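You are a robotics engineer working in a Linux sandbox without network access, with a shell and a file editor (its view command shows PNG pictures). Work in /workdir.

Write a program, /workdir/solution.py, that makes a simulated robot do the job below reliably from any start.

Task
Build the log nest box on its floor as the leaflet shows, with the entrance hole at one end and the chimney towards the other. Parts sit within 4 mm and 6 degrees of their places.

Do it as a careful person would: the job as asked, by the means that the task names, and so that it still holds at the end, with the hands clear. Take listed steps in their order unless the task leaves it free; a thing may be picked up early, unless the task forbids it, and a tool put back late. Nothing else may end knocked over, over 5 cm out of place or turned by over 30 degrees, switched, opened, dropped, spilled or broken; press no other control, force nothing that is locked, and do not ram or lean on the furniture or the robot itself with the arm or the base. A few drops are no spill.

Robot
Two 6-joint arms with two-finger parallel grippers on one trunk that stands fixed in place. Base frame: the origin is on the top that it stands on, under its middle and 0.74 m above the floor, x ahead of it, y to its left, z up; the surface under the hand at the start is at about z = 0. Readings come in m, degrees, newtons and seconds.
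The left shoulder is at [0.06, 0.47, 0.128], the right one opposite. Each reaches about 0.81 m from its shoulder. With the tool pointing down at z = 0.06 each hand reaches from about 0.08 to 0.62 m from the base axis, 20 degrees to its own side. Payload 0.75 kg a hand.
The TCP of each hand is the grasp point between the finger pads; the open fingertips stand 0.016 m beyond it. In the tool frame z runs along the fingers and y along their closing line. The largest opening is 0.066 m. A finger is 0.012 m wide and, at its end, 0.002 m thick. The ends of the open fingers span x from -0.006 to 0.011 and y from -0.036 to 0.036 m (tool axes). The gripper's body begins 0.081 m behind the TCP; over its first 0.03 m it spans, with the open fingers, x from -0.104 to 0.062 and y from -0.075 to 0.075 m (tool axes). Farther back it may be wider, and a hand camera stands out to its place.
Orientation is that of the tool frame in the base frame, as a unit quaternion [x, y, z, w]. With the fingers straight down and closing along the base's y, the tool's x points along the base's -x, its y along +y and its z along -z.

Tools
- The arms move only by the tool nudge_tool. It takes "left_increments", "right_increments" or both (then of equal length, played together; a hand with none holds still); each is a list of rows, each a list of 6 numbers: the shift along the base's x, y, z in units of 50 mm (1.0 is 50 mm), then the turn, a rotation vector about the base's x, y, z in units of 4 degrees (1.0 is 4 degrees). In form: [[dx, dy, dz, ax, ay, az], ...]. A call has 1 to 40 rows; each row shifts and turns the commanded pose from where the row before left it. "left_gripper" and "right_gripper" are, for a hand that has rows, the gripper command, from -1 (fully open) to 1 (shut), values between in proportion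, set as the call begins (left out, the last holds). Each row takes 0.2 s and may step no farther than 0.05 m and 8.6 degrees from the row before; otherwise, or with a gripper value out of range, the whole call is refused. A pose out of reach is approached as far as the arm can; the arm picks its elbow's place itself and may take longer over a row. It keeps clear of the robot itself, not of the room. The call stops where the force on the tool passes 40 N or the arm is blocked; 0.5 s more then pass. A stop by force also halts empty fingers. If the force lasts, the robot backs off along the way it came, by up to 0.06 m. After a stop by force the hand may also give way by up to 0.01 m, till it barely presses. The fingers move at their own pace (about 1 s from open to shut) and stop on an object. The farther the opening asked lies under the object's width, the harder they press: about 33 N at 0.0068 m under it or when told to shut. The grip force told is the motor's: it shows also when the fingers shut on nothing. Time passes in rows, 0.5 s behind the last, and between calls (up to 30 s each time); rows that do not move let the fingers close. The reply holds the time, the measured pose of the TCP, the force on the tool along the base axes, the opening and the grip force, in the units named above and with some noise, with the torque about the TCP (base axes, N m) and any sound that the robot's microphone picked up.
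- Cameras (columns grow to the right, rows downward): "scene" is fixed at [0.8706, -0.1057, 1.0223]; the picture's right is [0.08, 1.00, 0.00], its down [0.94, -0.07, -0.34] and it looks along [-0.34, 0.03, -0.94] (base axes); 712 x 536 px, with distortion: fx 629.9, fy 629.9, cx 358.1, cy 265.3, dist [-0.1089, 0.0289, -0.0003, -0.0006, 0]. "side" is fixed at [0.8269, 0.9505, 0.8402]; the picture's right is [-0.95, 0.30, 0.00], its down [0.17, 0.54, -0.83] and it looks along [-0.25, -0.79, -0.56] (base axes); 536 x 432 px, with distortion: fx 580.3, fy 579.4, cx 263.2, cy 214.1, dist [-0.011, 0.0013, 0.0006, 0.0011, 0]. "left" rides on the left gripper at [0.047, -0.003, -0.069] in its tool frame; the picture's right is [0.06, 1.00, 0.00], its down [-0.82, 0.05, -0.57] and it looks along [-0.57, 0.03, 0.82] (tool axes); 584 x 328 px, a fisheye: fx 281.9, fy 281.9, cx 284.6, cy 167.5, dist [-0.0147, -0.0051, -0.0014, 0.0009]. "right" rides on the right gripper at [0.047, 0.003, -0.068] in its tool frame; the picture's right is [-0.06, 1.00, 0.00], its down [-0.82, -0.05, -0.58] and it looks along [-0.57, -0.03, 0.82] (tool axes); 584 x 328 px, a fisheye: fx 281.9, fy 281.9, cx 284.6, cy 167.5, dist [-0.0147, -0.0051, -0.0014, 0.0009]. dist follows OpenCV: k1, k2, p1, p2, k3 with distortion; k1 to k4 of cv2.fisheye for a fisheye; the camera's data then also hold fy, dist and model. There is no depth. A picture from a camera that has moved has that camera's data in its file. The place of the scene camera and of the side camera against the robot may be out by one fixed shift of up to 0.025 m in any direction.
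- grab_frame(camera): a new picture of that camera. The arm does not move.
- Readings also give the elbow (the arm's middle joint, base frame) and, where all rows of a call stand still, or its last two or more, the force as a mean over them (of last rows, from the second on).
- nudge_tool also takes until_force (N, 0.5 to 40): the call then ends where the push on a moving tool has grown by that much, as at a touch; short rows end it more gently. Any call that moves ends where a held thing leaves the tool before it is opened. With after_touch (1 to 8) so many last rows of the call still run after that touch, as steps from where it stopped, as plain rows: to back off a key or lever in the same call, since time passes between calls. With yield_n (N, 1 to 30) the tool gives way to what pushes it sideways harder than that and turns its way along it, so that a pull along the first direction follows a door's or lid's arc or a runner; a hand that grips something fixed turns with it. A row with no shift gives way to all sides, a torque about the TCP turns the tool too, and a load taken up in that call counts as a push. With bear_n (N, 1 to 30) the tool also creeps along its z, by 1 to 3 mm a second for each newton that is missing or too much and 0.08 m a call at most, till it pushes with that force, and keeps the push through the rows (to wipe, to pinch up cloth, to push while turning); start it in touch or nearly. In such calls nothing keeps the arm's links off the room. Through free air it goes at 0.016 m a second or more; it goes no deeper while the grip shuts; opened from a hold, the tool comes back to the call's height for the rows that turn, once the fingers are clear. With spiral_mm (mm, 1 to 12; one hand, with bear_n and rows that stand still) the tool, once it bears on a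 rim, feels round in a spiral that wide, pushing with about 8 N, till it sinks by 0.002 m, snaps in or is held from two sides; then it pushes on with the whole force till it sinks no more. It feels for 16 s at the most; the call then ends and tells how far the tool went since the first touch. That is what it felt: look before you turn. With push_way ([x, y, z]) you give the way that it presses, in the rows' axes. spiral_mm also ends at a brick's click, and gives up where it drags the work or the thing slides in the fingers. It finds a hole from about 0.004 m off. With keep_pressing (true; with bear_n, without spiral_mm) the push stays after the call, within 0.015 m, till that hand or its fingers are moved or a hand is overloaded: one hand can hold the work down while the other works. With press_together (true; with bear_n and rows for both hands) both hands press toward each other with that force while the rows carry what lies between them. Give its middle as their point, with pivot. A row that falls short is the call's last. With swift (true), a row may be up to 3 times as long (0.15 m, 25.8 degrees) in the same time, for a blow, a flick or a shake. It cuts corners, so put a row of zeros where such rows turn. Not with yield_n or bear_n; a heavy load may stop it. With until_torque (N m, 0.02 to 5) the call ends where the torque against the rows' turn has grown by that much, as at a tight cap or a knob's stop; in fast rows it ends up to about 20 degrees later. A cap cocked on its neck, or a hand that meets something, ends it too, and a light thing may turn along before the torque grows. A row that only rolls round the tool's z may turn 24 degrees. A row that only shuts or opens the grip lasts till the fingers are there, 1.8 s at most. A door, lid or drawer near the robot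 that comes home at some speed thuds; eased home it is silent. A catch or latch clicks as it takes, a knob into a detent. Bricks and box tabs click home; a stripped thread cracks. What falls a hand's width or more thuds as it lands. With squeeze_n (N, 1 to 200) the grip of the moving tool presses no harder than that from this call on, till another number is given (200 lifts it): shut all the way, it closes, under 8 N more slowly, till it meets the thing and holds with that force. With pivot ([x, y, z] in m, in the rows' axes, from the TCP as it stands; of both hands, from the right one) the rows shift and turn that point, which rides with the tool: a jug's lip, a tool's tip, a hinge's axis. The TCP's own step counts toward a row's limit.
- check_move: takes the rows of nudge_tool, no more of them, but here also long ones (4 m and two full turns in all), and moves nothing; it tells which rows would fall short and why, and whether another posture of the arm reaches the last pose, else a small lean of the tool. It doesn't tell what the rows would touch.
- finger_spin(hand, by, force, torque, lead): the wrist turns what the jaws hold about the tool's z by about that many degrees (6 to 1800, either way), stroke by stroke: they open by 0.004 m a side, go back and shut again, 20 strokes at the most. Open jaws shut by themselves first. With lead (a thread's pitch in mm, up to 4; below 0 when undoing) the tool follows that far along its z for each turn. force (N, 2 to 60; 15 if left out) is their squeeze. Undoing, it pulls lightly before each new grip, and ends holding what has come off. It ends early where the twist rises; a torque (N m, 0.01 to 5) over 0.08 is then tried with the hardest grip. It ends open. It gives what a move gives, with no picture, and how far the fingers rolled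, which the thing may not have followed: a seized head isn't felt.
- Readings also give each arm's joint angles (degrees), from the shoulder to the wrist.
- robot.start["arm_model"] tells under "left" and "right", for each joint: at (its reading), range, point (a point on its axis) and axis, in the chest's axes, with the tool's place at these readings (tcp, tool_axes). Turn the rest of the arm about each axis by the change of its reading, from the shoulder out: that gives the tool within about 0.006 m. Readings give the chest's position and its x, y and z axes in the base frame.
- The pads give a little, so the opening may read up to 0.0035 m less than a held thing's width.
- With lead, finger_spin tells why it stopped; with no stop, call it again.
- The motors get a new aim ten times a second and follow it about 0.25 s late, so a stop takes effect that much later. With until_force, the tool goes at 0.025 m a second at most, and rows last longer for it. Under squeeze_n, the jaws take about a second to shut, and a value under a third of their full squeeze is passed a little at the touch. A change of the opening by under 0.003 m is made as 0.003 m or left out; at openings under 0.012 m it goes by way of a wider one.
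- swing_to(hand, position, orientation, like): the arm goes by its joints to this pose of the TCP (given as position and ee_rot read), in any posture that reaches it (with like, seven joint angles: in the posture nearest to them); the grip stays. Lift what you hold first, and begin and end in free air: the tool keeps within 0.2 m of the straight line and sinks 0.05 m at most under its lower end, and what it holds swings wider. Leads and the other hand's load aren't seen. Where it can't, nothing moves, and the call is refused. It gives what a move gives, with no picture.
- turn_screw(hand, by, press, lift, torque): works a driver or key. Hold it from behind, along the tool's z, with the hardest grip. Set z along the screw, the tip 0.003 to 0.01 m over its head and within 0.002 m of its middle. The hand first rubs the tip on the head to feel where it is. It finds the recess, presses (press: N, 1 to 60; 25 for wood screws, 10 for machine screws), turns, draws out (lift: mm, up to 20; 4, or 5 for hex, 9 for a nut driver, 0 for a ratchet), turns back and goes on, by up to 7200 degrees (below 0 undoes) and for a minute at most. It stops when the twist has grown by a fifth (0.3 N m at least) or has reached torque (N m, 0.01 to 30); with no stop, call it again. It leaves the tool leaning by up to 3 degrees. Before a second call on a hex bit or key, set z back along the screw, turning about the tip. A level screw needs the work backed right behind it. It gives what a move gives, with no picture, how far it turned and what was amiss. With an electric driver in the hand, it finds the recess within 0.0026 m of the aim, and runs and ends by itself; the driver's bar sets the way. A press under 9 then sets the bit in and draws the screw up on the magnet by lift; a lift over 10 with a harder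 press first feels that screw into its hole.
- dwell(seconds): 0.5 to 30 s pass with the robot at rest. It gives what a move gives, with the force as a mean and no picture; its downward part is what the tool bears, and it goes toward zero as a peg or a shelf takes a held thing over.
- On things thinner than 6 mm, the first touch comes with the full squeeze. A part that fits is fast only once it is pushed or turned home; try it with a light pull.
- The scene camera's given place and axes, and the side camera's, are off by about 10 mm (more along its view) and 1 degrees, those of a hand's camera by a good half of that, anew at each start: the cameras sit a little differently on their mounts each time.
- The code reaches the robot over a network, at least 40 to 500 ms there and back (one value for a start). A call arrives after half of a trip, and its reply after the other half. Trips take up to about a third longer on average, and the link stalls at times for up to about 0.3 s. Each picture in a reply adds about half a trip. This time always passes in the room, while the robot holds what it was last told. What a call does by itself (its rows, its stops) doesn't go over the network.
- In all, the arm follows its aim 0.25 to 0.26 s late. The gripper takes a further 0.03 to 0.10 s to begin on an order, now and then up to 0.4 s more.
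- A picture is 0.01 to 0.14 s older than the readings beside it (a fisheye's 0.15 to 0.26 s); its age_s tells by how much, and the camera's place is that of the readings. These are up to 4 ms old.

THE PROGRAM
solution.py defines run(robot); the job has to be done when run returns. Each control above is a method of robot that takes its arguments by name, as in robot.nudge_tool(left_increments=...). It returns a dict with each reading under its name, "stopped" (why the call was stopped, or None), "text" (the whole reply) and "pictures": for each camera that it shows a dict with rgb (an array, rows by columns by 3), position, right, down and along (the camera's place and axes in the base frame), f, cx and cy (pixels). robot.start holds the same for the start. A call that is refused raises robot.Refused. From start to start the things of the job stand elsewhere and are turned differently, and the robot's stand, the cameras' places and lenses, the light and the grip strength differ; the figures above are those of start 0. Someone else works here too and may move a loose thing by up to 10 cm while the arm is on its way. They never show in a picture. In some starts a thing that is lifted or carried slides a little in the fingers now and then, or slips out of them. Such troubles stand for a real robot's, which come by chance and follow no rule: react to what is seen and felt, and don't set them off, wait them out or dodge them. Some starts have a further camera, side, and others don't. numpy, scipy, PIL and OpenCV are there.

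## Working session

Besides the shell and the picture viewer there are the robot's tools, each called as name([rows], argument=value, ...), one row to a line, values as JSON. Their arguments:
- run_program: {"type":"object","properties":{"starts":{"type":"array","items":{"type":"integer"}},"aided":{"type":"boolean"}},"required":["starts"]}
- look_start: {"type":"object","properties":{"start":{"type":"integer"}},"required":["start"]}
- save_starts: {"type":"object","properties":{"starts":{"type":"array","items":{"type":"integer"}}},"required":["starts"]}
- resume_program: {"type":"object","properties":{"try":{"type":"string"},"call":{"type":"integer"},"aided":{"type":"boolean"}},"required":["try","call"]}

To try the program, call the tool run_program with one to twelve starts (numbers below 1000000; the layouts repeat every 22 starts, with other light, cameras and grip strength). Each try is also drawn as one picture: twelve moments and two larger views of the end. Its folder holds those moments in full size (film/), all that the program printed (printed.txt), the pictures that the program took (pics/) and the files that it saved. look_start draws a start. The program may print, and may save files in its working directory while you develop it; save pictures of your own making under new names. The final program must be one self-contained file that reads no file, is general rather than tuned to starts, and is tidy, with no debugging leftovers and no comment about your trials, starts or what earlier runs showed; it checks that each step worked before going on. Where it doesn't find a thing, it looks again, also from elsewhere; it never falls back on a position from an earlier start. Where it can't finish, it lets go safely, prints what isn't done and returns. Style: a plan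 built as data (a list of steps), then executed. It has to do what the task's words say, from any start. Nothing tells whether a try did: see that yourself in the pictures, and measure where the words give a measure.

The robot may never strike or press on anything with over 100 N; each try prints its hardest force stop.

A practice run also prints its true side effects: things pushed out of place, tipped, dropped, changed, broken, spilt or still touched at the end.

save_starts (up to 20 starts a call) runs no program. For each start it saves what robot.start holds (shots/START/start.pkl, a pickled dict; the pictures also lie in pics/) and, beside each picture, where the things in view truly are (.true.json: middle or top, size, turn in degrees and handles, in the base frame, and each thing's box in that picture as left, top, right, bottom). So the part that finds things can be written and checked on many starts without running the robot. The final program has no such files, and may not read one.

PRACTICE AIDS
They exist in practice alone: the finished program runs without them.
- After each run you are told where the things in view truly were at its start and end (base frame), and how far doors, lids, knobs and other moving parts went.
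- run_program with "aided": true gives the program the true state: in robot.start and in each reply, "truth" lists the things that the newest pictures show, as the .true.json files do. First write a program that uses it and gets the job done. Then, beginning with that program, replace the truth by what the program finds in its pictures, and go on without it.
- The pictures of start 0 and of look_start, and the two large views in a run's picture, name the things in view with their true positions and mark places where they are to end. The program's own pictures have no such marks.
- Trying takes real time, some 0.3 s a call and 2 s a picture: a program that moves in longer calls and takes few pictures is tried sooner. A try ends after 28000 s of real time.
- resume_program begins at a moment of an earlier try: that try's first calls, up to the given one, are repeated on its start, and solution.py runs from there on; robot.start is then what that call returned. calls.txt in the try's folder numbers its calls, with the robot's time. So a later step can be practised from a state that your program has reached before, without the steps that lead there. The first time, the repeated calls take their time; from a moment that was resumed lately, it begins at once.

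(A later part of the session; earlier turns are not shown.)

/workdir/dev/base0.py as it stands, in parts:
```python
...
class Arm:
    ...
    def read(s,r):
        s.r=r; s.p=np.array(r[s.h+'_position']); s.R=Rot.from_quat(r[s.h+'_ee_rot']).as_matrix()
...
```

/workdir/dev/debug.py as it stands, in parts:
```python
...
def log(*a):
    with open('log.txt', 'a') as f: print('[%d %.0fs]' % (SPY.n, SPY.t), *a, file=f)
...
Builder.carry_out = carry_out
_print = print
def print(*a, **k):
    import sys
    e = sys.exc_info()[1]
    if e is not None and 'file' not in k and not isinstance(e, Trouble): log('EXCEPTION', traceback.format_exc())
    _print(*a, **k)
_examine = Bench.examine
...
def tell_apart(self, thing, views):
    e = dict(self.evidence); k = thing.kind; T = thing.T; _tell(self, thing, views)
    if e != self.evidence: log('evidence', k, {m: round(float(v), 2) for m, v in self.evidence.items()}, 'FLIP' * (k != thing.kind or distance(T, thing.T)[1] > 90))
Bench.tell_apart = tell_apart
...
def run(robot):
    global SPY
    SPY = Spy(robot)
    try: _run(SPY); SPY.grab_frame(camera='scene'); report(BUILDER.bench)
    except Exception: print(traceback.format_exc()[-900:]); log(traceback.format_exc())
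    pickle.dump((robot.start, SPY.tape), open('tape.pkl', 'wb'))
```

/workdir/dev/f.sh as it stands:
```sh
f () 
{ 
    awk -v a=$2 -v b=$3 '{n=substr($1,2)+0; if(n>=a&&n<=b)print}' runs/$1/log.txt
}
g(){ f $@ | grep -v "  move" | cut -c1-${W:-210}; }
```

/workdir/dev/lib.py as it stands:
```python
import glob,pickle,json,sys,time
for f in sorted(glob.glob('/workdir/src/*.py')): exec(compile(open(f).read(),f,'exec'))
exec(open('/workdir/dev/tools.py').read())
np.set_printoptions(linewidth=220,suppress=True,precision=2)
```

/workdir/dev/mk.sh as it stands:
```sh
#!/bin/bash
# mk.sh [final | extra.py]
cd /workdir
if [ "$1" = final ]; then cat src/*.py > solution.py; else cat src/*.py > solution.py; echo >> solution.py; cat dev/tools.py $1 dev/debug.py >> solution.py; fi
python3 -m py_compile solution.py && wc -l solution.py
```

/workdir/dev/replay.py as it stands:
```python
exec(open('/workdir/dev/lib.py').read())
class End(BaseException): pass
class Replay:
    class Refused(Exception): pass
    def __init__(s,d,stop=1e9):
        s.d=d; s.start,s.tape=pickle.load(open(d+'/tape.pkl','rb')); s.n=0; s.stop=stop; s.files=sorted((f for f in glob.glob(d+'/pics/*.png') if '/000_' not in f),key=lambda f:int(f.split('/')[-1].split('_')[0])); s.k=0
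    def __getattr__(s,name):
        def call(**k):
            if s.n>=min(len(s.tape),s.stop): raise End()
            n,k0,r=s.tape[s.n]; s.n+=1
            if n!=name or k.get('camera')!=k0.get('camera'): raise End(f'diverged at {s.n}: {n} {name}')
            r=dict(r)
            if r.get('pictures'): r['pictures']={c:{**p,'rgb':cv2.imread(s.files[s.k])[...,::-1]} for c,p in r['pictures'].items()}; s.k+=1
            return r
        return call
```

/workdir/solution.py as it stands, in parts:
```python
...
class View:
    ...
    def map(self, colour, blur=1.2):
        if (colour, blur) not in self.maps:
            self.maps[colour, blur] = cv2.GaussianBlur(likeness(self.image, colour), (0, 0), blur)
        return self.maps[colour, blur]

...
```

run_program(starts=[42,6,16,14,15,500016,500001,500002], aided=true)

```text
start 42: the program ran to its end; ended at 512 s after 158 calls; force stops 0; side effects: none; picture: runs/015_start42/film.png
truly, at the start (base frame, m): nest box floor middle [0.44, -0.07, 0.027], turned 90.0 degrees; notched log middle [0.572, -0.215, 0.024], turned -180.0 degrees; notched log middle [0.572, -0.268, 0.024], turned -180.0 degrees; notched log middle [0.572, -0.321, 0.024], turned -180.0 degrees; notched log middle [0.572, -0.374, 0.024], turned -180.0 degrees; notched log middle [0.589, -0.418, 0.024], turned 7.0 degrees; notched log middle [0.572, -0.48, 0.024], turned -180.0 degrees; notched log middle [0.455, -0.295, 0.024], turned 90.0 degrees; notched log middle [0.403, -0.295, 0.024], turned 90.0 degrees; notched log middle [0.64, -0.07, 0.024], turned 90.0 degrees; notched log middle [0.595, -0.098, 0.024], turned -87.0 degrees; notched log middle [0.64, 0.13, 0.024], turned 90.0 degrees; notched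 log middle [0.43, 0.067, 0.024], turned -180.0 degrees; entrance gable middle [0.555, 0.131, 0.05], turned -93.0 degrees; plain gable middle [0.259, -0.362, 0.011], turned -109.0 degrees; ridge pole middle [0.43, 0.122, 0.02], turned 90.0 degrees
truly, at the end (base frame, m): nest box floor middle [0.44, -0.07, 0.027], turned 90.0 degrees; notched log middle [0.572, -0.215, 0.024], turned -180.0 degrees; notched log middle [0.572, -0.268, 0.024], turned -180.0 degrees; notched log middle [0.572, -0.321, 0.024], turned -180.0 degrees; notched log middle [0.572, -0.374, 0.024], turned -180.0 degrees; notched log middle [0.589, -0.418, 0.024], turned 7.0 degrees; notched log middle [0.572, -0.48, 0.024], turned -180.0 degrees; notched log middle [0.455, -0.295, 0.024], turned 90.0 degrees; notched log middle [0.403, -0.295, 0.024], turned 90.0 degrees; notched log middle [0.64, -0.07, 0.024], turned 90.0 degrees; notched log middle [0.595, -0.098, 0.024], turned -87.0 degrees; notched log middle [0.64, 0.13, 0.024], turned 90.0 degrees; notched log middle [0.43, 0.067, 0.024], turned -180.0 degrees; entrance gable middle [0.555, 0.131, 0.05], turned -93.0 degrees; plain gable middle [0.259, -0.362, 0.011], turned -109.0 degrees; ridge pole middle [0.43, 0.122, 0.02], turned 90.0 degrees
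Stage 2: can't multiply sequence by non-int of type 'numpy.bool'.
Stage 2: can't multiply sequence by non-int of type 'numpy.bool'.
Stage 2: can't multiply sequence by non-int of type 'numpy.bool'.
Stage 2: can't multiply sequence by non-int of type 'numpy.bool'.
Stage 2: can't multiply sequence by non-int of type 'numpy.bool'.
Stage 2: can't multiply sequence by non-int of type 'numpy.bool'.
Stage 2: can't multiply sequence by non-int of type 'numpy.bool'.
Stage 2: can't multiply sequence by non-int of type 'numpy.bool'.
Stage 2: can't multiply sequence by non-int of type 'numpy.bool'.
Stage 2: can't multiply sequence by non-int of type 'numpy.bool'.
Stage 2: can't multiply sequence by non-int of type 'numpy.bool'.
Stage 2: can't multiply sequence by non-int of type 'numpy.bool'.
Not done: the log of stage 2.
Not done: the log of stage 2.
Not done: the log of stage 3.
Not done: the log of stage 3.
Not done: the log of stage 4.
Not done: the log of stage 4.
Not done: the log of stage 5.
Not done: the log of stage 5.
Not done: the log of stage 6.
Not done: the log of stage 6.
Not done: the log of stage 7.
Not done: the log of stage 7.
Not done: the entrance gable of stage 8.
Not done: the plain gable of stage 8.
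Not done: the ridge pole of stage 9.
Not done: the roof of stage 10.
Not done: the chimney of stage 11.

start 6: the program ran to its end; ended at 471 s after 159 calls; force stops 0; side effects: none; picture: runs/015_start6/film.png
truly, at the start (base frame, m): nest box floor middle [0.435, -0.077, 0.027], turned 91.0 degrees; notched log middle [0.57, -0.22, 0.024], turned -179.0 degrees; notched log middle [0.571, -0.273, 0.024], turned -179.0 degrees; notched log middle [0.571, -0.326, 0.024], turned -179.0 degrees; notched log middle [0.593, -0.379, 0.024], turned -167.0 degrees; notched log middle [0.573, -0.432, 0.024], turned -179.0 degrees; notched log middle [0.565, -0.476, 0.024], turned -179.0 degrees; notched log middle [0.454, -0.302, 0.024], turned 91.0 degrees; notched log middle [0.402, -0.303, 0.024], turned 91.0 degrees; notched log middle [0.635, -0.074, 0.024], turned 91.0 degrees; notched log middle [0.58, -0.075, 0.024], turned 91.0 degrees; notched log middle [0.632, 0.126, 0.024], turned 91.0 degrees; notched log middle [0.423, 0.059, 0.024], turned -179.0 degrees; entrance gable middle [0.577, 0.125, 0.05], turned 91.0 degrees; plain gable middle [0.331, -0.352, 0.05], turned -88.0 degrees; ridge pole middle [0.422, 0.114, 0.02], turned 91.0 degrees
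truly, at the end (base frame, m): nest box floor middle [0.435, -0.077, 0.027], turned 91.0 degrees; notched log middle [0.57, -0.22, 0.024], turned -179.0 degrees; notched log middle [0.571, -0.273, 0.024], turned -179.0 degrees; notched log middle [0.571, -0.326, 0.024], turned -179.0 degrees; notched log middle [0.593, -0.379, 0.024], turned -167.0 degrees; notched log middle [0.573, -0.432, 0.024], turned -179.0 degrees; notched log middle [0.565, -0.476, 0.024], turned -179.0 degrees; notched log middle [0.454, -0.302, 0.024], turned 91.0 degrees; notched log middle [0.402, -0.303, 0.024], turned 91.0 degrees; notched log middle [0.635, -0.074, 0.024], turned 91.0 degrees; notched log middle [0.58, -0.075, 0.024], turned 91.0 degrees; notched log middle [0.632, 0.126, 0.024], turned 91.0 degrees; notched log middle [0.423, 0.059, 0.024], turned -179.0 degrees; entrance gable middle [0.577, 0.125, 0.05], turned 91.0 degrees; plain gable middle [0.331, -0.352, 0.05], turned -88.0 degrees; ridge pole middle [0.422, 0.114, 0.02], turned 91.0 degrees
Stage 2: can't multiply sequence by non-int of type 'numpy.bool'.
Stage 2: can't multiply sequence by non-int of type 'numpy.bool'.
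Stage 2: can't multiply sequence by non-int of type 'numpy.bool'.
Stage 2: can't multiply sequence by non-int of type 'numpy.bool'.
Stage 2: can't multiply sequence by non-int of type 'numpy.bool'.
Stage 2: can't multiply sequence by non-int of type 'numpy.bool'.
Stage 2: can't multiply sequence by non-int of type 'numpy.bool'.
Stage 2: can't multiply sequence by non-int of type 'numpy.bool'.
Stage 2: can't multiply sequence by non-int of type 'numpy.bool'.
Stage 2: can't multiply sequence by non-int of type 'numpy.bool'.
Stage 2: can't multiply sequence by non-int of type 'numpy.bool'.
Stage 2: can't multiply sequence by non-int of type 'numpy.bool'.
Not done: the log of stage 2.
Not done: the log of stage 2.
Not done: the log of stage 3.
Not done: the log of stage 3.
Not done: the log of stage 4.
Not done: the log of stage 4.
Not done: the log of stage 5.
Not done: the log of stage 5.
Not done: the log of stage 6.
Not done: the log of stage 6.
Not done: the log of stage 7.
Not done: the log of stage 7.
Not done: the entrance gable of stage 8.
Not done: the plain gable of stage 8.
Not done: the ridge pole of stage 9.
Not done: the roof of stage 10.
Not done: the chimney of stage 11.

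start 16: the program ran to its end; ended at 518 s after 159 calls; force stops 0; side effects: none; picture: runs/015_start16/film.png
truly, at the start (base frame, m): nest box floor middle [0.432, -0.118, 0.027], turned 90.0 degrees; notched log middle [0.565, -0.263, 0.024], turned -180.0 degrees; notched log middle [0.565, -0.316, 0.024], turned -180.0 degrees; notched log middle [0.566, -0.369, 0.024], turned -180.0 degrees; notched log middle [0.566, -0.422, 0.024], turned -180.0 degrees; notched log middle [0.566, -0.475, 0.024], turned -180.0 degrees; notched log middle [0.505, -0.528, 0.024], turned -176.0 degrees; notched log middle [0.448, -0.343, 0.024], turned 90.0 degrees; notched log middle [0.396, -0.343, 0.024], turned 90.0 degrees; notched log middle [0.632, -0.117, 0.024], turned 90.0 degrees; notched log middle [0.577, -0.118, 0.024], turned 90.0 degrees; notched log middle [0.632, 0.083, 0.024], turned 90.0 degrees; notched log middle [0.422, 0.019, 0.024], turned -180.0 degrees; entrance gable middle [0.577, 0.082, 0.05], turned 90.0 degrees; plain gable middle [0.338, -0.379, 0.05], turned 87.0 degrees; ridge pole middle [0.422, 0.074, 0.02], turned 90.0 degrees
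truly, at the end (base frame, m): nest box floor middle [0.432, -0.118, 0.027], turned 90.0 degrees; notched log middle [0.565, -0.263, 0.024], turned -180.0 degrees; notched log middle [0.565, -0.316, 0.024], turned -180.0 degrees; notched log middle [0.566, -0.369, 0.024], turned -180.0 degrees; notched log middle [0.566, -0.422, 0.024], turned -180.0 degrees; notched log middle [0.566, -0.475, 0.024], turned -180.0 degrees; notched log middle [0.505, -0.528, 0.024], turned -176.0 degrees; notched log middle [0.448, -0.343, 0.024], turned 90.0 degrees; notched log middle [0.396, -0.343, 0.024], turned 90.0 degrees; notched log middle [0.632, -0.117, 0.024], turned 90.0 degrees; notched log middle [0.577, -0.118, 0.024], turned 90.0 degrees; notched log middle [0.632, 0.083, 0.024], turned 90.0 degrees; notched log middle [0.422, 0.019, 0.024], turned -180.0 degrees; entrance gable middle [0.577, 0.082, 0.05], turned 90.0 degrees; plain gable middle [0.338, -0.379, 0.05], turned 87.0 degrees; ridge pole middle [0.422, 0.074, 0.02], turned 90.0 degrees
Stage 2: can't multiply sequence by non-int of type 'numpy.bool'.
Stage 2: can't multiply sequence by non-int of type 'numpy.bool'.
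Stage 2: can't multiply sequence by non-int of type 'numpy.bool'.
Stage 2: can't multiply sequence by non-int of type 'numpy.bool'.
Stage 2: can't multiply sequence by non-int of type 'numpy.bool'.
Stage 2: can't multiply sequence by non-int of type 'numpy.bool'.
Stage 2: can't multiply sequence by non-int of type 'numpy.bool'.
Stage 2: can't multiply sequence by non-int of type 'numpy.bool'.
Stage 2: can't multiply sequence by non-int of type 'numpy.bool'.
Stage 2: can't multiply sequence by non-int of type 'numpy.bool'.
Stage 2: can't multiply sequence by non-int of type 'numpy.bool'.
Stage 2: can't multiply sequence by non-int of type 'numpy.bool'.
Not done: the log of stage 2.
Not done: the log of stage 2.
Not done: the log of stage 3.
Not done: the log of stage 3.
Not done: the log of stage 4.
Not done: the log of stage 4.
Not done: the log of stage 5.
Not done: the log of stage 5.
Not done: the log of stage 6.
Not done: the log of stage 6.
Not done: the log of stage 7.
Not done: the log of stage 7.
Not done: the entrance gable of stage 8.
Not done: the plain gable of stage 8.
Not done: the ridge pole of stage 9.
Not done: the roof of stage 10.
Not done: the chimney of stage 11.

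start 14: the program ran to its end; ended at 520 s after 158 calls; force stops 0; side effects: none; picture: runs/015_start14/film.png
truly, at the start (base frame, m): nest box floor middle [0.439, -0.072, 0.027], turned 91.0 degrees; notched log middle [0.574, -0.215, 0.024], turned -179.0 degrees; notched log middle [0.575, -0.268, 0.024], turned -179.0 degrees; notched log middle [0.576, -0.321, 0.024], turned -179.0 degrees; notched log middle [0.577, -0.374, 0.024], turned -179.0 degrees; notched log middle [0.577, -0.427, 0.024], turned -179.0 degrees; notched log middle [0.578, -0.48, 0.024], turned -179.0 degrees; notched log middle [0.458, -0.297, 0.024], turned 91.0 degrees; notched log middle [0.406, -0.298, 0.024], turned 91.0 degrees; notched log middle [0.639, -0.069, 0.024], turned 91.0 degrees; notched log middle [0.584, -0.07, 0.024], turned 91.0 degrees; notched log middle [0.636, 0.131, 0.024], turned 91.0 degrees; notched log middle [0.427, 0.065, 0.024], turned -179.0 degrees; entrance gable middle [0.615, 0.324, 0.05], turned -110.0 degrees; plain gable middle [0.353, -0.299, 0.05], turned 91.0 degrees; ridge pole middle [0.426, 0.12, 0.02], turned 91.0 degrees
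truly, at the end (base frame, m): nest box floor middle [0.439, -0.072, 0.027], turned 91.0 degrees; notched log middle [0.574, -0.215, 0.024], turned -179.0 degrees; notched log middle [0.575, -0.268, 0.024], turned -179.0 degrees; notched log middle [0.576, -0.321, 0.024], turned -179.0 degrees; notched log middle [0.577, -0.374, 0.024], turned -179.0 degrees; notched log middle [0.577, -0.427, 0.024], turned -179.0 degrees; notched log middle [0.578, -0.48, 0.024], turned -179.0 degrees; notched log middle [0.458, -0.297, 0.024], turned 91.0 degrees; notched log middle [0.406, -0.298, 0.024], turned 91.0 degrees; notched log middle [0.639, -0.069, 0.024], turned 91.0 degrees; notched log middle [0.584, -0.07, 0.024], turned 91.0 degrees; notched log middle [0.636, 0.131, 0.024], turned 91.0 degrees; notched log middle [0.427, 0.065, 0.024], turned -179.0 degrees; entrance gable middle [0.615, 0.324, 0.05], turned -110.0 degrees; plain gable middle [0.353, -0.299, 0.05], turned 91.0 degrees; ridge pole middle [0.426, 0.12, 0.02], turned 91.0 degrees
Stage 2: can't multiply sequence by non-int of type 'numpy.bool'.
Stage 2: can't multiply sequence by non-int of type 'numpy.bool'.
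Stage 2: can't multiply sequence by non-int of type 'numpy.bool'.
Stage 2: can't multiply sequence by non-int of type 'numpy.bool'.
Stage 2: can't multiply sequence by non-int of type 'numpy.bool'.
Stage 2: can't multiply sequence by non-int of type 'numpy.bool'.
Stage 2: can't multiply sequence by non-int of type 'numpy.bool'.
Stage 2: can't multiply sequence by non-int of type 'numpy.bool'.
Stage 2: can't multiply sequence by non-int of type 'numpy.bool'.
Stage 2: can't multiply sequence by non-int of type 'numpy.bool'.
Stage 2: can't multiply sequence by non-int of type 'numpy.bool'.
Stage 2: can't multiply sequence by non-int of type 'numpy.bool'.
Not done: the log of stage 2.
Not done: the log of stage 2.
Not done: the log of stage 3.
Not done: the log of stage 3.
Not done: the log of stage 4.
Not done: the log of stage 4.
Not done: the log of stage 5.
Not done: the log of stage 5.
Not done: the log of stage 6.
Not done: the log of stage 6.
Not done: the log of stage 7.
Not done: the log of stage 7.
Not done: the entrance gable of stage 8.
Not done: the plain gable of stage 8.
Not done: the ridge pole of stage 9.
Not done: the roof of stage 10.
Not done: the chimney of stage 11.

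start 15: the program ran to its end; ended at 577 s after 180 calls; force stops 0; side effects: none; picture: runs/015_start15/film.png
truly, at the start (base frame, m): nest box floor middle [0.44, -0.07, 0.027], turned 90.0 degrees; notched log middle [0.572, -0.215, 0.024], turned 180.0 degrees; notched log middle [0.572, -0.268, 0.024], turned 180.0 degrees; notched log middle [0.572, -0.321, 0.024], turned 180.0 degrees; notched log middle [0.572, -0.374, 0.024], turned 180.0 degrees; notched log middle [0.572, -0.427, 0.024], turned 180.0 degrees; notched log middle [0.572, -0.48, 0.024], turned 180.0 degrees; notched log middle [0.455, -0.295, 0.024], turned 90.0 degrees; notched log middle [0.398, -0.274, 0.024], turned -86.0 degrees; notched log middle [0.64, -0.07, 0.024], turned 90.0 degrees; notched log middle [0.585, -0.07, 0.024], turned 90.0 degrees; notched log middle [0.662, 0.127, 0.024], turned 77.0 degrees; notched log middle [0.43, 0.067, 0.024], turned 180.0 degrees; entrance gable middle [0.585, 0.13, 0.05], turned 90.0 degrees; plain gable middle [0.35, -0.295, 0.05], turned 90.0 degrees; ridge pole middle [0.43, 0.122, 0.02], turned 90.0 degrees
truly, at the end (base frame, m): nest box floor middle [0.44, -0.07, 0.027], turned 90.0 degrees; notched log middle [0.572, -0.215, 0.024], turned 180.0 degrees; notched log middle [0.572, -0.268, 0.024], turned 180.0 degrees; notched log middle [0.572, -0.321, 0.024], turned 180.0 degrees; notched log middle [0.572, -0.374, 0.024], turned 180.0 degrees; notched log middle [0.572, -0.427, 0.024], turned 180.0 degrees; notched log middle [0.572, -0.48, 0.024], turned 180.0 degrees; notched log middle [0.455, -0.295, 0.024], turned 90.0 degrees; notched log middle [0.398, -0.274, 0.024], turned -86.0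 degrees; notched log middle [0.64, -0.07, 0.024], turned 90.0 degrees; notched log middle [0.585, -0.07, 0.024], turned 90.0 degrees; notched log middle [0.662, 0.127, 0.024], turned 77.0 degrees; notched log middle [0.43, 0.067, 0.024], turned 180.0 degrees; entrance gable middle [0.585, 0.13, 0.05], turned 90.0 degrees; plain gable middle [0.35, -0.295, 0.05], turned 90.0 degrees; ridge pole middle [0.43, 0.122, 0.02], turned 90.0 degrees
Stage 2: can't multiply sequence by non-int of type 'numpy.bool'.
Stage 2: can't multiply sequence by non-int of type 'numpy.bool'.
Stage 2: can't multiply sequence by non-int of type 'numpy.bool'.
Stage 2: can't multiply sequence by non-int of type 'numpy.bool'.
Stage 2: can't multiply sequence by non-int of type 'numpy.bool'.
Stage 2: can't multiply sequence by non-int of type 'numpy.bool'.
Stage 2: can't multiply sequence by non-int of type 'numpy.bool'.
Stage 2: can't multiply sequence by non-int of type 'numpy.bool'.
Stage 2: can't multiply sequence by non-int of type 'numpy.bool'.
Stage 2: can't multiply sequence by non-int of type 'numpy.bool'.
Stage 2: can't multiply sequence by non-int of type 'numpy.bool'.
Stage 2: can't multiply sequence by non-int of type 'numpy.bool'.
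Not done: the log of stage 2.
Not done: the log of stage 2.
Not done: the log of stage 3.
Not done: the log of stage 3.
Not done: the log of stage 4.
Not done: the log of stage 4.
Not done: the log of stage 5.
Not done: the log of stage 5.
Not done: the log of stage 6.
Not done: the log of stage 6.
Not done: the log of stage 7.
Not done: the log of stage 7.
Not done: the entrance gable of stage 8.
Not done: the plain gable of stage 8.
Not done: the ridge pole of stage 9.
Not done: the roof of stage 10.
Not done: the chimney of stage 11.

start 500016: the program ran to its end; ended at 547 s after 164 calls; force stops 0; side effects: none; picture: runs/015_start500016/film.png
truly, at the start (base frame, m): nest box floor middle [0.44, -0.07, 0.027], turned 90.0 degrees; notched log middle [0.572, -0.215, 0.024], turned 180.0 degrees; notched log middle [0.572, -0.268, 0.024], turned 180.0 degrees; notched log middle [0.572, -0.321, 0.024], turned 180.0 degrees; notched log middle [0.572, -0.374, 0.024], turned 180.0 degrees; notched log middle [0.527, -0.429, 0.024], turned -177.0 degrees; notched log middle [0.572, -0.48, 0.024], turned 180.0 degrees; notched log middle [0.455, -0.295, 0.024], turned 90.0 degrees; notched log middle [0.403, -0.295, 0.024], turned 90.0 degrees; notched log middle [0.64, -0.07, 0.024], turned 90.0 degrees; notched log middle [0.585, -0.07, 0.024], turned 90.0 degrees; notched log middle [0.64, 0.13, 0.024], turned 90.0 degrees; notched log middle [0.43, 0.067, 0.024], turned 180.0 degrees; entrance gable middle [0.585, 0.13, 0.05], turned 90.0 degrees; plain gable middle [0.343, -0.354, 0.05], turned 84.0 degrees; ridge pole middle [0.43, 0.122, 0.02], turned 90.0 degrees
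truly, at the end (base frame, m): nest box floor middle [0.44, -0.07, 0.027], turned 90.0 degrees; notched log middle [0.572, -0.215, 0.024], turned 180.0 degrees; notched log middle [0.572, -0.268, 0.024], turned 180.0 degrees; notched log middle [0.572, -0.321, 0.024], turned 180.0 degrees; notched log middle [0.572, -0.374, 0.024], turned 180.0 degrees; notched log middle [0.527, -0.429, 0.024], turned -177.0 degrees; notched log middle [0.572, -0.48, 0.024], turned 180.0 degrees; notched log middle [0.455, -0.295, 0.024], turned 90.0 degrees; notched log middle [0.403, -0.295, 0.024], turned 90.0 degrees; notched log middle [0.64, -0.07, 0.024], turned 90.0 degrees; notched log middle [0.585, -0.07, 0.024], turned 90.0 degrees; notched log middle [0.64, 0.13, 0.024], turned 90.0 degrees; notched log middle [0.43, 0.067, 0.024], turned 180.0 degrees; entrance gable middle [0.585, 0.13, 0.05], turned 90.0 degrees; plain gable middle [0.343, -0.354, 0.05], turned 84.0 degrees; ridge pole middle [0.43, 0.122, 0.02], turned 90.0 degrees
Stage 2: can't multiply sequence by non-int of type 'numpy.bool'.
Stage 2: can't multiply sequence by non-int of type 'numpy.bool'.
Stage 2: can't multiply sequence by non-int of type 'numpy.bool'.
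Stage 2: can't multiply sequence by non-int of type 'numpy.bool'.
Stage 2: can't multiply sequence by non-int of type 'numpy.bool'.
Stage 2: can't multiply sequence by non-int of type 'numpy.bool'.
Stage 2: can't multiply sequence by non-int of type 'numpy.bool'.
Stage 2: can't multiply sequence by non-int of type 'numpy.bool'.
Stage 2: can't multiply sequence by non-int of type 'numpy.bool'.
Stage 2: can't multiply sequence by non-int of type 'numpy.bool'.
Stage 2: can't multiply sequence by non-int of type 'numpy.bool'.
Stage 2: can't multiply sequence by non-int of type 'numpy.bool'.
Not done: the log of stage 2.
Not done: the log of stage 2.
Not done: the log of stage 3.
Not done: the log of stage 3.
Not done: the log of stage 4.
Not done: the log of stage 4.
Not done: the log of stage 5.
Not done: the log of stage 5.
Not done: the log of stage 6.
Not done: the log of stage 6.
Not done: the log of stage 7.
Not done: the log of stage 7.
Not done: the entrance gable of stage 8.
Not done: the plain gable of stage 8.
Not done: the ridge pole of stage 9.
Not done: the roof of stage 10.
Not done: the chimney of stage 11.

start 500001: the program ran to its end; ended at 503 s after 158 calls; force stops 0; side effects: none; picture: runs/015_start500001/film.png
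truly, at the start (base frame, m): nest box floor middle [0.44, -0.07, 0.027], turned 90.0 degrees; notched log middle [0.572, -0.215, 0.024], turned 180.0 degrees; notched log middle [0.572, -0.268, 0.024], turned 180.0 degrees; notched log middle [0.572, -0.321, 0.024], turned 180.0 degrees; notched log middle [0.572, -0.374, 0.024], turned 180.0 degrees; notched log middle [0.572, -0.427, 0.024], turned 180.0 degrees; notched log middle [0.572, -0.48, 0.024], turned 180.0 degrees; notched log middle [0.455, -0.295, 0.024], turned 90.0 degrees; notched log middle [0.403, -0.295, 0.024], turned 90.0 degrees; notched log middle [0.659, -0.099, 0.024], turned 87.0 degrees; notched log middle [0.585, -0.07, 0.024], turned 90.0 degrees; notched log middle [0.64, 0.13, 0.024], turned 90.0 degrees; notched log middle [0.43, 0.067, 0.024], turned 180.0 degrees; entrance gable middle [0.585, 0.13, 0.05], turned 90.0 degrees; plain gable middle [0.35, -0.295, 0.05], turned 90.0 degrees; ridge pole middle [0.43, 0.122, 0.02], turned 90.0 degrees
truly, at the end (base frame, m): nest box floor middle [0.44, -0.07, 0.027], turned 90.0 degrees; notched log middle [0.572, -0.215, 0.024], turned 180.0 degrees; notched log middle [0.572, -0.268, 0.024], turned 180.0 degrees; notched log middle [0.572, -0.321, 0.024], turned 180.0 degrees; notched log middle [0.572, -0.374, 0.024], turned 180.0 degrees; notched log middle [0.572, -0.427, 0.024], turned 180.0 degrees; notched log middle [0.572, -0.48, 0.024], turned 180.0 degrees; notched log middle [0.455, -0.295, 0.024], turned 90.0 degrees; notched log middle [0.403, -0.295, 0.024], turned 90.0 degrees; notched log middle [0.659, -0.099, 0.024], turned 87.0 degrees; notched log middle [0.585, -0.07, 0.024], turned 90.0 degrees; notched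 log middle [0.64, 0.13, 0.024], turned 90.0 degrees; notched log middle [0.43, 0.067, 0.024], turned 180.0 degrees; entrance gable middle [0.585, 0.13, 0.05], turned 90.0 degrees; plain gable middle [0.35, -0.295, 0.05], turned 90.0 degrees; ridge pole middle [0.43, 0.122, 0.02], turned 90.0 degrees
Stage 2: can't multiply sequence by non-int of type 'numpy.bool'.
Stage 2: can't multiply sequence by non-int of type 'numpy.bool'.
Stage 2: can't multiply sequence by non-int of type 'numpy.bool'.
Stage 2: can't multiply sequence by non-int of type 'numpy.bool'.
Stage 2: can't multiply sequence by non-int of type 'numpy.bool'.
Stage 2: can't multiply sequence by non-int of type 'numpy.bool'.
Stage 2: can't multiply sequence by non-int of type 'numpy.bool'.
Stage 2: can't multiply sequence by non-int of type 'numpy.bool'.
Stage 2: can't multiply sequence by non-int of type 'numpy.bool'.
Stage 2: can't multiply sequence by non-int of type 'numpy.bool'.
Stage 2: can't multiply sequence by non-int of type 'numpy.bool'.
Stage 2: can't multiply sequence by non-int of type 'numpy.bool'.
Not done: the log of stage 2.
Not done: the log of stage 2.
Not done: the log of stage 3.
Not done: the log of stage 3.
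Not done: the log of stage 4.
Not done: the log of stage 4.
Not done: the log of stage 5.
Not done: the log of stage 5.
Not done: the log of stage 6.
Not done: the log of stage 6.
Not done: the log of stage 7.
Not done: the log of stage 7.
Not done: the entrance gable of stage 8.
Not done: the plain gable of stage 8.
Not done: the ridge pole of stage 9.
Not done: the roof of stage 10.
Not done: the chimney of stage 11.

start 500002: the program ran to its end; ended at 649 s after 180 calls; force stops 0; side effects: none; picture: runs/015_start500002/film.png
truly, at the start (base frame, m): nest box floor middle [0.44, -0.07, 0.027], turned 90.0 degrees; notched log middle [0.572, -0.215, 0.024], turned -180.0 degrees; notched log middle [0.572, -0.268, 0.024], turned -180.0 degrees; notched log middle [0.572, -0.321, 0.024], turned -180.0 degrees; notched log middle [0.572, -0.374, 0.024], turned -180.0 degrees; notched log middle [0.558, -0.411, 0.024], turned -1.0 degrees; notched log middle [0.607, -0.455, 0.024], turned 178.0 degrees; notched log middle [0.462, -0.276, 0.024], turned 90.0 degrees; notched log middle [0.403, -0.295, 0.024], turned 90.0 degrees; notched log middle [0.64, -0.07, 0.024], turned 90.0 degrees; notched log middle [0.585, -0.07, 0.024], turned 90.0 degrees; notched log middle [0.64, 0.13, 0.024], turned 90.0 degrees; notched log middle [0.43, 0.067, 0.024], turned -180.0 degrees; entrance gable middle [0.585, 0.13, 0.05], turned 90.0 degrees; plain gable middle [0.35, -0.295, 0.05], turned 90.0 degrees; ridge pole middle [0.43, 0.122, 0.02], turned 90.0 degrees
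truly, at the end (base frame, m): nest box floor middle [0.44, -0.07, 0.027], turned 90.0 degrees; notched log middle [0.572, -0.215, 0.024], turned -180.0 degrees; notched log middle [0.572, -0.268, 0.024], turned -180.0 degrees; notched log middle [0.572, -0.321, 0.024], turned -180.0 degrees; notched log middle [0.572, -0.374, 0.024], turned -180.0 degrees; notched log middle [0.558, -0.411, 0.024], turned -1.0 degrees; notched log middle [0.607, -0.455, 0.024], turned 178.0 degrees; notched log middle [0.462, -0.276, 0.024], turned 90.0 degrees; notched log middle [0.403, -0.295, 0.024], turned 90.0 degrees; notched log middle [0.64, -0.07, 0.024], turned 90.0 degrees; notched log middle [0.585, -0.07, 0.024], turned 90.0 degrees; notched log middle [0.64, 0.13, 0.024], turned 90.0 degrees; notched log middle [0.43, 0.067, 0.024], turned -180.0 degrees; entrance gable middle [0.585, 0.13, 0.05], turned 90.0 degrees; plain gable middle [0.35, -0.295, 0.05], turned 90.0 degrees; ridge pole middle [0.43, 0.122, 0.02], turned 90.0 degrees
Stage 2: can't multiply sequence by non-int of type 'numpy.bool'.
Stage 2: can't multiply sequence by non-int of type 'numpy.bool'.
Stage 2: can't multiply sequence by non-int of type 'numpy.bool'.
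Stage 2: can't multiply sequence by non-int of type 'numpy.bool'.
Stage 2: can't multiply sequence by non-int of type 'numpy.bool'.
Stage 2: can't multiply sequence by non-int of type 'numpy.bool'.
Stage 2: can't multiply sequence by non-int of type 'numpy.bool'.
Stage 2: can't multiply sequence by non-int of type 'numpy.bool'.
Stage 2: can't multiply sequence by non-int of type 'numpy.bool'.
Stage 2: can't multiply sequence by non-int of type 'numpy.bool'.
Stage 2: can't multiply sequence by non-int of type 'numpy.bool'.
Stage 2: can't multiply sequence by non-int of type 'numpy.bool'.
Not done: the log of stage 2.
Not done: the log of stage 2.
Not done: the log of stage 3.
Not done: the log of stage 3.
Not done: the log of stage 4.
Not done: the log of stage 4.
Not done: the log of stage 5.
Not done: the log of stage 5.
Not done: the log of stage 6.
Not done: the log of stage 6.
Not done: the log of stage 7.
Not done: the log of stage 7.
Not done: the entrance gable of stage 8.
Not done: the plain gable of stage 8.
Not done: the ridge pole of stage 9.
Not done: the roof of stage 10.
Not done: the chimney of stage 11.
```

```bash
cd /workdir; grep -A14 -m1 EXCEPTION runs/015_start42/log.txt | tail -9; grep -n "\] \* (\|\] \* bool\|\] \* [a-z]" src/*.py | cut -c1-190; . dev/f.sh; W=160 g 015_start42 0 42 | grep -v "> park" | head -60
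```

```text
    ~~~~~~~~~~~~^^
  File "solution.py", line 1476, in survey
    self.calibrate(arm)
    ~~~~~~~~~~~~~~^^^^^
  File "solution.py", line 2211, in g
    log('>', name, *[getattr(x, 'side', None) or getattr(x, 'kind', None) or (x if isinstance(x, str) else '') for x in a]); return f(self, *a, **k)
                                                                                                                                    ~^^^^^^^^^^^^^^^
  File "solution.py", line 1395, in calibrate
    self.adjust({arm: self.hand_view(arm, picture, q)})
src/b_shapes.py:58:        self.planes = np.array([np.vstack([p] + [p[:1]] * (most - len(p))) for p in planes])
src/b_shapes.py:76:        return np.column_stack([a + share[:, None] * (b - a), same, count + 1, np.minimum(share, 1 - share) * length, share])
src/b_shapes.py:82:        return (a + u[:, None] * (b - a) + v[:, None] * (c - a))[u + v < 1.001]
src/c_views.py:19:    return np.float32(np.dstack([red + burnt[..., 0] * np.maximum(0, green * warmth ** 0.6 - red), green, blue]))
src/c_views.py:72:        flat = [x * scale + 2 * k[2] * x * y + k[3] * (r2 + 2 * x * x), y * scale + k[2] * (r2 + 2 * y * y) + 2 * k[3] * x * y]
src/c_views.py:107:            k = k[((towards[k] * shape.front[k]).sum(1) > 0) | ((towards[k] * shape.back[k]).sum(1) > 0)]
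src/c_views.py:126:        normal = along[:, ::-1] * (-1, 1)
src/c_views.py:137:        across = line.pixel[:, None] + steps[:, None] * line.normal[:, None]
src/c_views.py:138:        along = line.normal[:, None, ::-1] * (1, -1)
src/c_views.py:146:        early, here, late = ((slope[:, k:k + 2 * reach + 1] * change).sum(2) for k in (1, 2, 3))
src/c_views.py:150:        window = (profile[row[:, None], best[:, None] + np.arange(7)] * change[row, best][:, None]).sum(2)
src/d_finding.py:112:            (pixels, _, own, _), (_, _, other, _) = (view.render(known + [each] * bool(each), low, high, stride) for each in (thing, rival))
src/d_finding.py:155:    return (eye[2] + rays[:, 2] * cast(things, eye, rays)[0]).reshape(AREA.shape[:2])
src/d_finding.py:210:    for roll in ROLLS.get(kind, [UPRIGHT]) + [turn("x", 45), turn("x", -45)] * (kind in ROLLS) if rough else []:
src/d_finding.py:222:    for _, colouring, thing in sorted(tried, key=lambda entry: -entry[0] * entry[1]):
src/e_arm.py:95:        return error[ZEROS] + error[GIVE] * (weight(q) - (0, 6, 3, 0, 0, 0))
src/e_arm.py:242:        return self.drag[0] + self.drag[1] * weight(q), np.maximum(0, self.drag[2] + BINDING * np.abs(weight(q)))
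src/f_bench.py:117:            group += [thing] * (base in group)
src/f_bench.py:310:        return min(most, clearance(hand + links, other.body() + [other.load] * bool(other.load), most + 10 * MM) - 10 * MM)
src/h_job.py:33:RUB = [shift()] + [shift(*turn("z", degrees)[:2, 0] * radius * MM) for radius, step in ((1.7, 60), (3.1, 36)) for degrees in range(0, 360, step)]
src/h_job.py:141:        eyes = [arm] + [giver] * bool(giver)
[3 11s] > calibrate left
[13 54s] EXCEPTION Traceback (most recent call last):
  File "solution.py", line 2103, in build
    self.prepare()
    ~~~~~~~~~~~~^^
  File "solution.py", line 1779, in prepare
    bench.survey()
    ~~~~~~~~~~~~^^
  File "solution.py", line 1476, in survey
    self.calibrate(arm)
    ~~~~~~~~~~~~~~^^^^^
  File "solution.py", line 2211, in g
    log('>', name, *[getattr(x, 'side', None) or getattr(x, 'kind', None) or (x if isinstance(x, str) else '') for x in a]); return f(self, *a, **k)
                                                                                                                                    ~^^^^^^^^^^^^^^^
  File "solution.py", line 1395, in calibrate
    self.adjust({arm: self.hand_view(arm, picture, q)})
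    ~~~~~~~~~~~^^^^^^^^^^^^^^^^^^^^^^^^^^^^^^^^^^^^^^^^
  File "solution.py", line 2188, in adjust
    t = time.process_time(); sup = _adjust(self, views)
                                   ~~~~~~~^^^^^^^^^^^^^
  File "solution.py", line 1205, in adjust
    self.take_in(views, support, before)
    ~~~~~~~~~~~~^^^^^^^^^^^^^^^^^^^^^^^^
  File "solution.py", line 1244, in take_in
    self.tell_apart(thing, list(views.values()))
    ~~~~~~~~~~~~~~~^^^^^^^^^^^^^^^^^^^^^^^^^^^^^
  File "solution.py", line 2280, in tell_apart
    if e != self.evidence: log('evidence', k, {m: round(float(v), 2) for m, v in self.evidence.items()}, 'FLIP' * (k != thing.kind or distance(T, thing.T)[1] > 
                                                                                                         ~~~~~~~^~~~~~~~~~~~~~~~~~~~~~~~~~~~~~~~~~~~~~~~~~~~~~~~
TypeError: can't multiply sequence by non-int of type 'numpy.bool'

[13 54s] > recover
[16 66s] > calibrate left
[26 96s] EXCEPTION Traceback (most recent call last):
  File "solution.py", line 2103, in build
    self.prepare()
    ~~~~~~~~~~~~^^
  File "solution.py", line 1779, in prepare
    bench.survey()
    ~~~~~~~~~~~~^^
  File "solution.py", line 1476, in survey
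    self.calibrate(arm)
    ~~~~~~~~~~~~~~^^^^^
  File "solution.py", line 2211, in g
    log('>', name, *[getattr(x, 'side', None) or getattr(x, 'kind', None) or (x if isinstance(x, str) else '') for x in a]); return f(self, *a, **k)
                                                                                                                                    ~^^^^^^^^^^^^^^^
  File "solution.py", line 1395, in calibrate
    self.adjust({arm: self.hand_view(arm, picture, q)})
    ~~~~~~~~~~~^^^^^^^^^^^^^^^^^^^^^^^^^^^^^^^^^^^^^^^^
  File "solution.py", line 2188, in adjust
    t = time.process_time(); sup = _adjust(self, views)
                                   ~~~~~~~^^^^^^^^^^^^^
  File "solution.py", line 1205, in adjust
    self.take_in(views, support, before)
    ~~~~~~~~~~~~^^^^^^^^^^^^^^^^^^^^^^^^
  File "solution.py", line 1244, in take_in
    self.tell_apart(thing, list(views.values()))
    ~~~~~~~~~~~~~~~^^^^^^^^^^^^^^^^^^^^^^^^^^^^^
  File "solution.py", line 2280, in tell_apart
    if e != self.evidence: log('evidence', k, {m: round(float(v), 2) for m, v in self.evidence.items()}, 'FLIP' * (k != thing.kind or distance(T, thing.T)[1] > 
```

```bash
cd /workdir; sed -i "s/'FLIP' \* (k != thing.kind or distance(T, thing.T)\[1\] > 90)/'FLIP' * bool(k != thing.kind or distance(T, thing.T)[1] > 90)/" dev/debug.py; python3 - <<'EOF'
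s=open('/workdir/dev/debug.py').read()
s=s.replace("log('EXCEPTION', traceback.format_exc())\n    _print(*a, **k)","log('EXCEPTION', ' | '.join('%s:%d' % (f.name, f.lineno) for f in traceback.extract_tb(e.__traceback__)), repr(e)); ERRS.append(1)\n    if 'file' in k: return _print(*a, **k)\n    if len(ERRS) > 2: raise SystemExit\n    log('PRINT', *a)\n    if str(a[0]).startswith(('The', 'Traceback')): _print(*a, **k)")
s=s.replace("_print = print\n","_print, ERRS = print, []\n").replace("    except Exception: print(traceback","    except SystemExit: _print('exceptions')\n    except Exception: print(traceback")
open('/workdir/dev/debug.py','w').write(s)
EOF
dev/mk.sh; cat > dev/rp.py <<'EOF'
# replay a tape through the built solution.py (with the debug wrapper) until it diverges
exec(open('/workdir/dev/replay.py').read())
import os, shutil
d=os.path.abspath(sys.argv[1]); shutil.rmtree('/tmp/rp',ignore_errors=True); os.makedirs('/tmp/rp'); os.chdir('/tmp/rp')
g={}; exec(compile(open('/workdir/solution.py').read(),'solution.py','exec'),g)
try: g['run'](Replay(d,*map(int,sys.argv[2:])))
except End as e: print('end',e)
EOF
export OMP_NUM_THREADS=1; python3 dev/rp.py runs/015_start42; grep -v "  move" /tmp/rp/log.txt | cut -c1-150
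```

```text
2305 solution.py
end diverged at 18: grab_frame nudge_tool
[3 11s] > calibrate left
[13 54s] evidence roof {'gable': 0.0, 'roof': 0.4} FLIP
[13 54s] evidence plain gable {'gable': 0.0, 'roof': 0.4} FLIP
[13 54s] evidence plain gable {'gable': 0.35, 'roof': 0.4} 
[13 54s] look  l 664/717 d[13.9 -4.6 -1.4 -2.7  2.4  0.2] floor 159/166 MOVED roof [   2.9   -0.2    1.9    2.7   -0.9 -179.8] 1.0s
[13 54s] look  l 447/505 d[-1.   0.3  1.2 -0.5  0.1 -0.4] floor 159/163 MOVED leaflet [-0.3 -3.8 -0.  -0.   0.   0.2] 1.0s
[13 54s] evidence roof {'gable': 0.35, 'roof': 0.84} 
[13 54s] evidence entrance gable {'gable': 0.4, 'roof': 0.84} 
[13 54s] evidence plain gable {'gable': 0.86, 'roof': 0.84} 
[13 54s] look  l 498/558 d[ 1.6 -0.4  0.2 -0.2  0.3 -0.1] floor 90/101 MOVED roof [-0.6 -1.6  4.7  0.6  0.5  0. ] 0.9s
[13 54s] evidence roof {'gable': 0.86, 'roof': 1.36} 
[13 54s] evidence entrance gable {'gable': 0.82, 'roof': 1.36} 
[13 54s] evidence plain gable {'gable': 1.27, 'roof': 1.36} 
[13 54s] look  l 471/521 d[ 0.2  1.3  0.3 -0.4 -0.1 -0.1] floor 33/37 0.4s
[13 54s] evidence roof {'gable': 1.27, 'roof': 1.63} 
[13 54s] evidence entrance gable {'gable': 1.19, 'roof': 1.63} 
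[13 54s] look  l 287/329 d[ 1.4 -0.1  2.8  0.2  0.2  0.1] floor 6/6 0.3s
[13 54s] > park left
[14 59s] > calibrate right
[15 63s] PRINT Stage 2: the right arm did not get where it was sent.
[15 63s] > recover
[15 63s] > park left 
[15 63s] > park right 
[17 74s] > calibrate left
```

run_program(starts=[42,500016], aided=true)

```text
start 42: the program ran to its end; ended at 1282 s after 710 calls; force stops 0; side effects: none; picture: runs/016_start42/film.png
truly, at the start (base frame, m): nest box floor middle [0.44, -0.07, 0.027], turned 90.0 degrees; notched log middle [0.572, -0.215, 0.024], turned -180.0 degrees; notched log middle [0.572, -0.268, 0.024], turned -180.0 degrees; notched log middle [0.572, -0.321, 0.024], turned -180.0 degrees; notched log middle [0.572, -0.374, 0.024], turned -180.0 degrees; notched log middle [0.589, -0.418, 0.024], turned 7.0 degrees; notched log middle [0.572, -0.48, 0.024], turned -180.0 degrees; notched log middle [0.455, -0.295, 0.024], turned 90.0 degrees; notched log middle [0.403, -0.295, 0.024], turned 90.0 degrees; notched log middle [0.64, -0.07, 0.024], turned 90.0 degrees; notched log middle [0.595, -0.098, 0.024], turned -87.0 degrees; notched log middle [0.64, 0.13, 0.024], turned 90.0 degrees; notched log middle [0.43, 0.067, 0.024], turned -180.0 degrees; entrance gable middle [0.555, 0.131, 0.05], turned -93.0 degrees; plain gable middle [0.259, -0.362, 0.011], turned -109.0 degrees; ridge pole middle [0.43, 0.122, 0.02], turned 90.0 degrees
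truly, at the end (base frame, m): nest box floor middle [0.44, -0.07, 0.027], turned 90.0 degrees; notched log middle [0.44, -0.126, 0.054], turned -180.0 degrees; notched log middle [0.441, -0.126, 0.078], turned -180.0 degrees; notched log middle [0.44, -0.014, 0.078], turned -180.0 degrees; notched log middle [0.385, -0.071, 0.09], turned -90.0 degrees; notched log middle [0.441, -0.127, 0.101], turned 0.0 degrees; notched log middle [0.44, -0.015, 0.101], turned -180.0 degrees; notched log middle [0.497, -0.07, 0.066], turned -90.0 degrees; notched log middle [0.384, -0.07, 0.066], turned 90.0 degrees; notched log middle [0.44, -0.014, 0.054], turned -180.0 degrees; notched log middle [0.385, -0.07, 0.042], turned 90.0 degrees; notched log middle [0.497, -0.07, 0.09], turned 90.0 degrees; notched log middle [0.497, -0.07, 0.042], turned -90.0 degrees; entrance gable middle [0.497, -0.072, 0.14], turned -90.0 degrees; plain gable middle [0.384, -0.072, 0.14], turned 90.0 degrees; ridge pole middle [0.441, -0.072, 0.169], turned -90.0 degrees
The nest box is built. No part is seen more than 3.0 mm beside its place.

start 500016: the program ran to its end; ended at 2857 s after 1228 calls; force stops 0; side effects: none; picture: runs/016_start500016/film.png
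truly, at the start (base frame, m): nest box floor middle [0.44, -0.07, 0.027], turned 90.0 degrees; notched log middle [0.572, -0.215, 0.024], turned 180.0 degrees; notched log middle [0.572, -0.268, 0.024], turned 180.0 degrees; notched log middle [0.572, -0.321, 0.024], turned 180.0 degrees; notched log middle [0.572, -0.374, 0.024], turned 180.0 degrees; notched log middle [0.527, -0.429, 0.024], turned -177.0 degrees; notched log middle [0.572, -0.48, 0.024], turned 180.0 degrees; notched log middle [0.455, -0.295, 0.024], turned 90.0 degrees; notched log middle [0.403, -0.295, 0.024], turned 90.0 degrees; notched log middle [0.64, -0.07, 0.024], turned 90.0 degrees; notched log middle [0.585, -0.07, 0.024], turned 90.0 degrees; notched log middle [0.64, 0.13, 0.024], turned 90.0 degrees; notched log middle [0.43, 0.067, 0.024], turned 180.0 degrees; entrance gable middle [0.585, 0.13, 0.05], turned 90.0 degrees; plain gable middle [0.343, -0.354, 0.05], turned 84.0 degrees; ridge pole middle [0.43, 0.122, 0.02], turned 90.0 degrees
truly, at the end (base frame, m): nest box floor middle [0.44, -0.07, 0.027], turned 90.0 degrees; notched log middle [0.441, -0.125, 0.054], turned -180.0 degrees; notched log middle [0.442, -0.124, 0.078], turned -180.0 degrees; notched log middle [0.441, -0.012, 0.078], turned 0.0 degrees; notched log middle [0.498, -0.067, 0.09], turned -90.0 degrees; notched log middle [0.386, -0.068, 0.09], turned -89.0 degrees; notched log middle [0.442, -0.123, 0.102], turned -180.0 degrees; notched log middle [0.497, -0.068, 0.066], turned -90.0 degrees; notched log middle [0.385, -0.068, 0.066], turned -90.0 degrees; notched log middle [0.441, -0.013, 0.054], turned 0.0 degrees; notched log middle [0.385, -0.069, 0.042], turned 90.0 degrees;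 notched log middle [0.453, 0.045, 0.023], turned -179.0 degrees; notched log middle [0.497, -0.069, 0.042], turned 90.0 degrees; entrance gable middle [0.441, 0.279, 0.05], turned 90.0 degrees; plain gable middle [0.435, 0.061, 0.056], turned 106.0 degrees; ridge pole middle [0.529, 0.128, 0.024], turned -108.0 degrees
```

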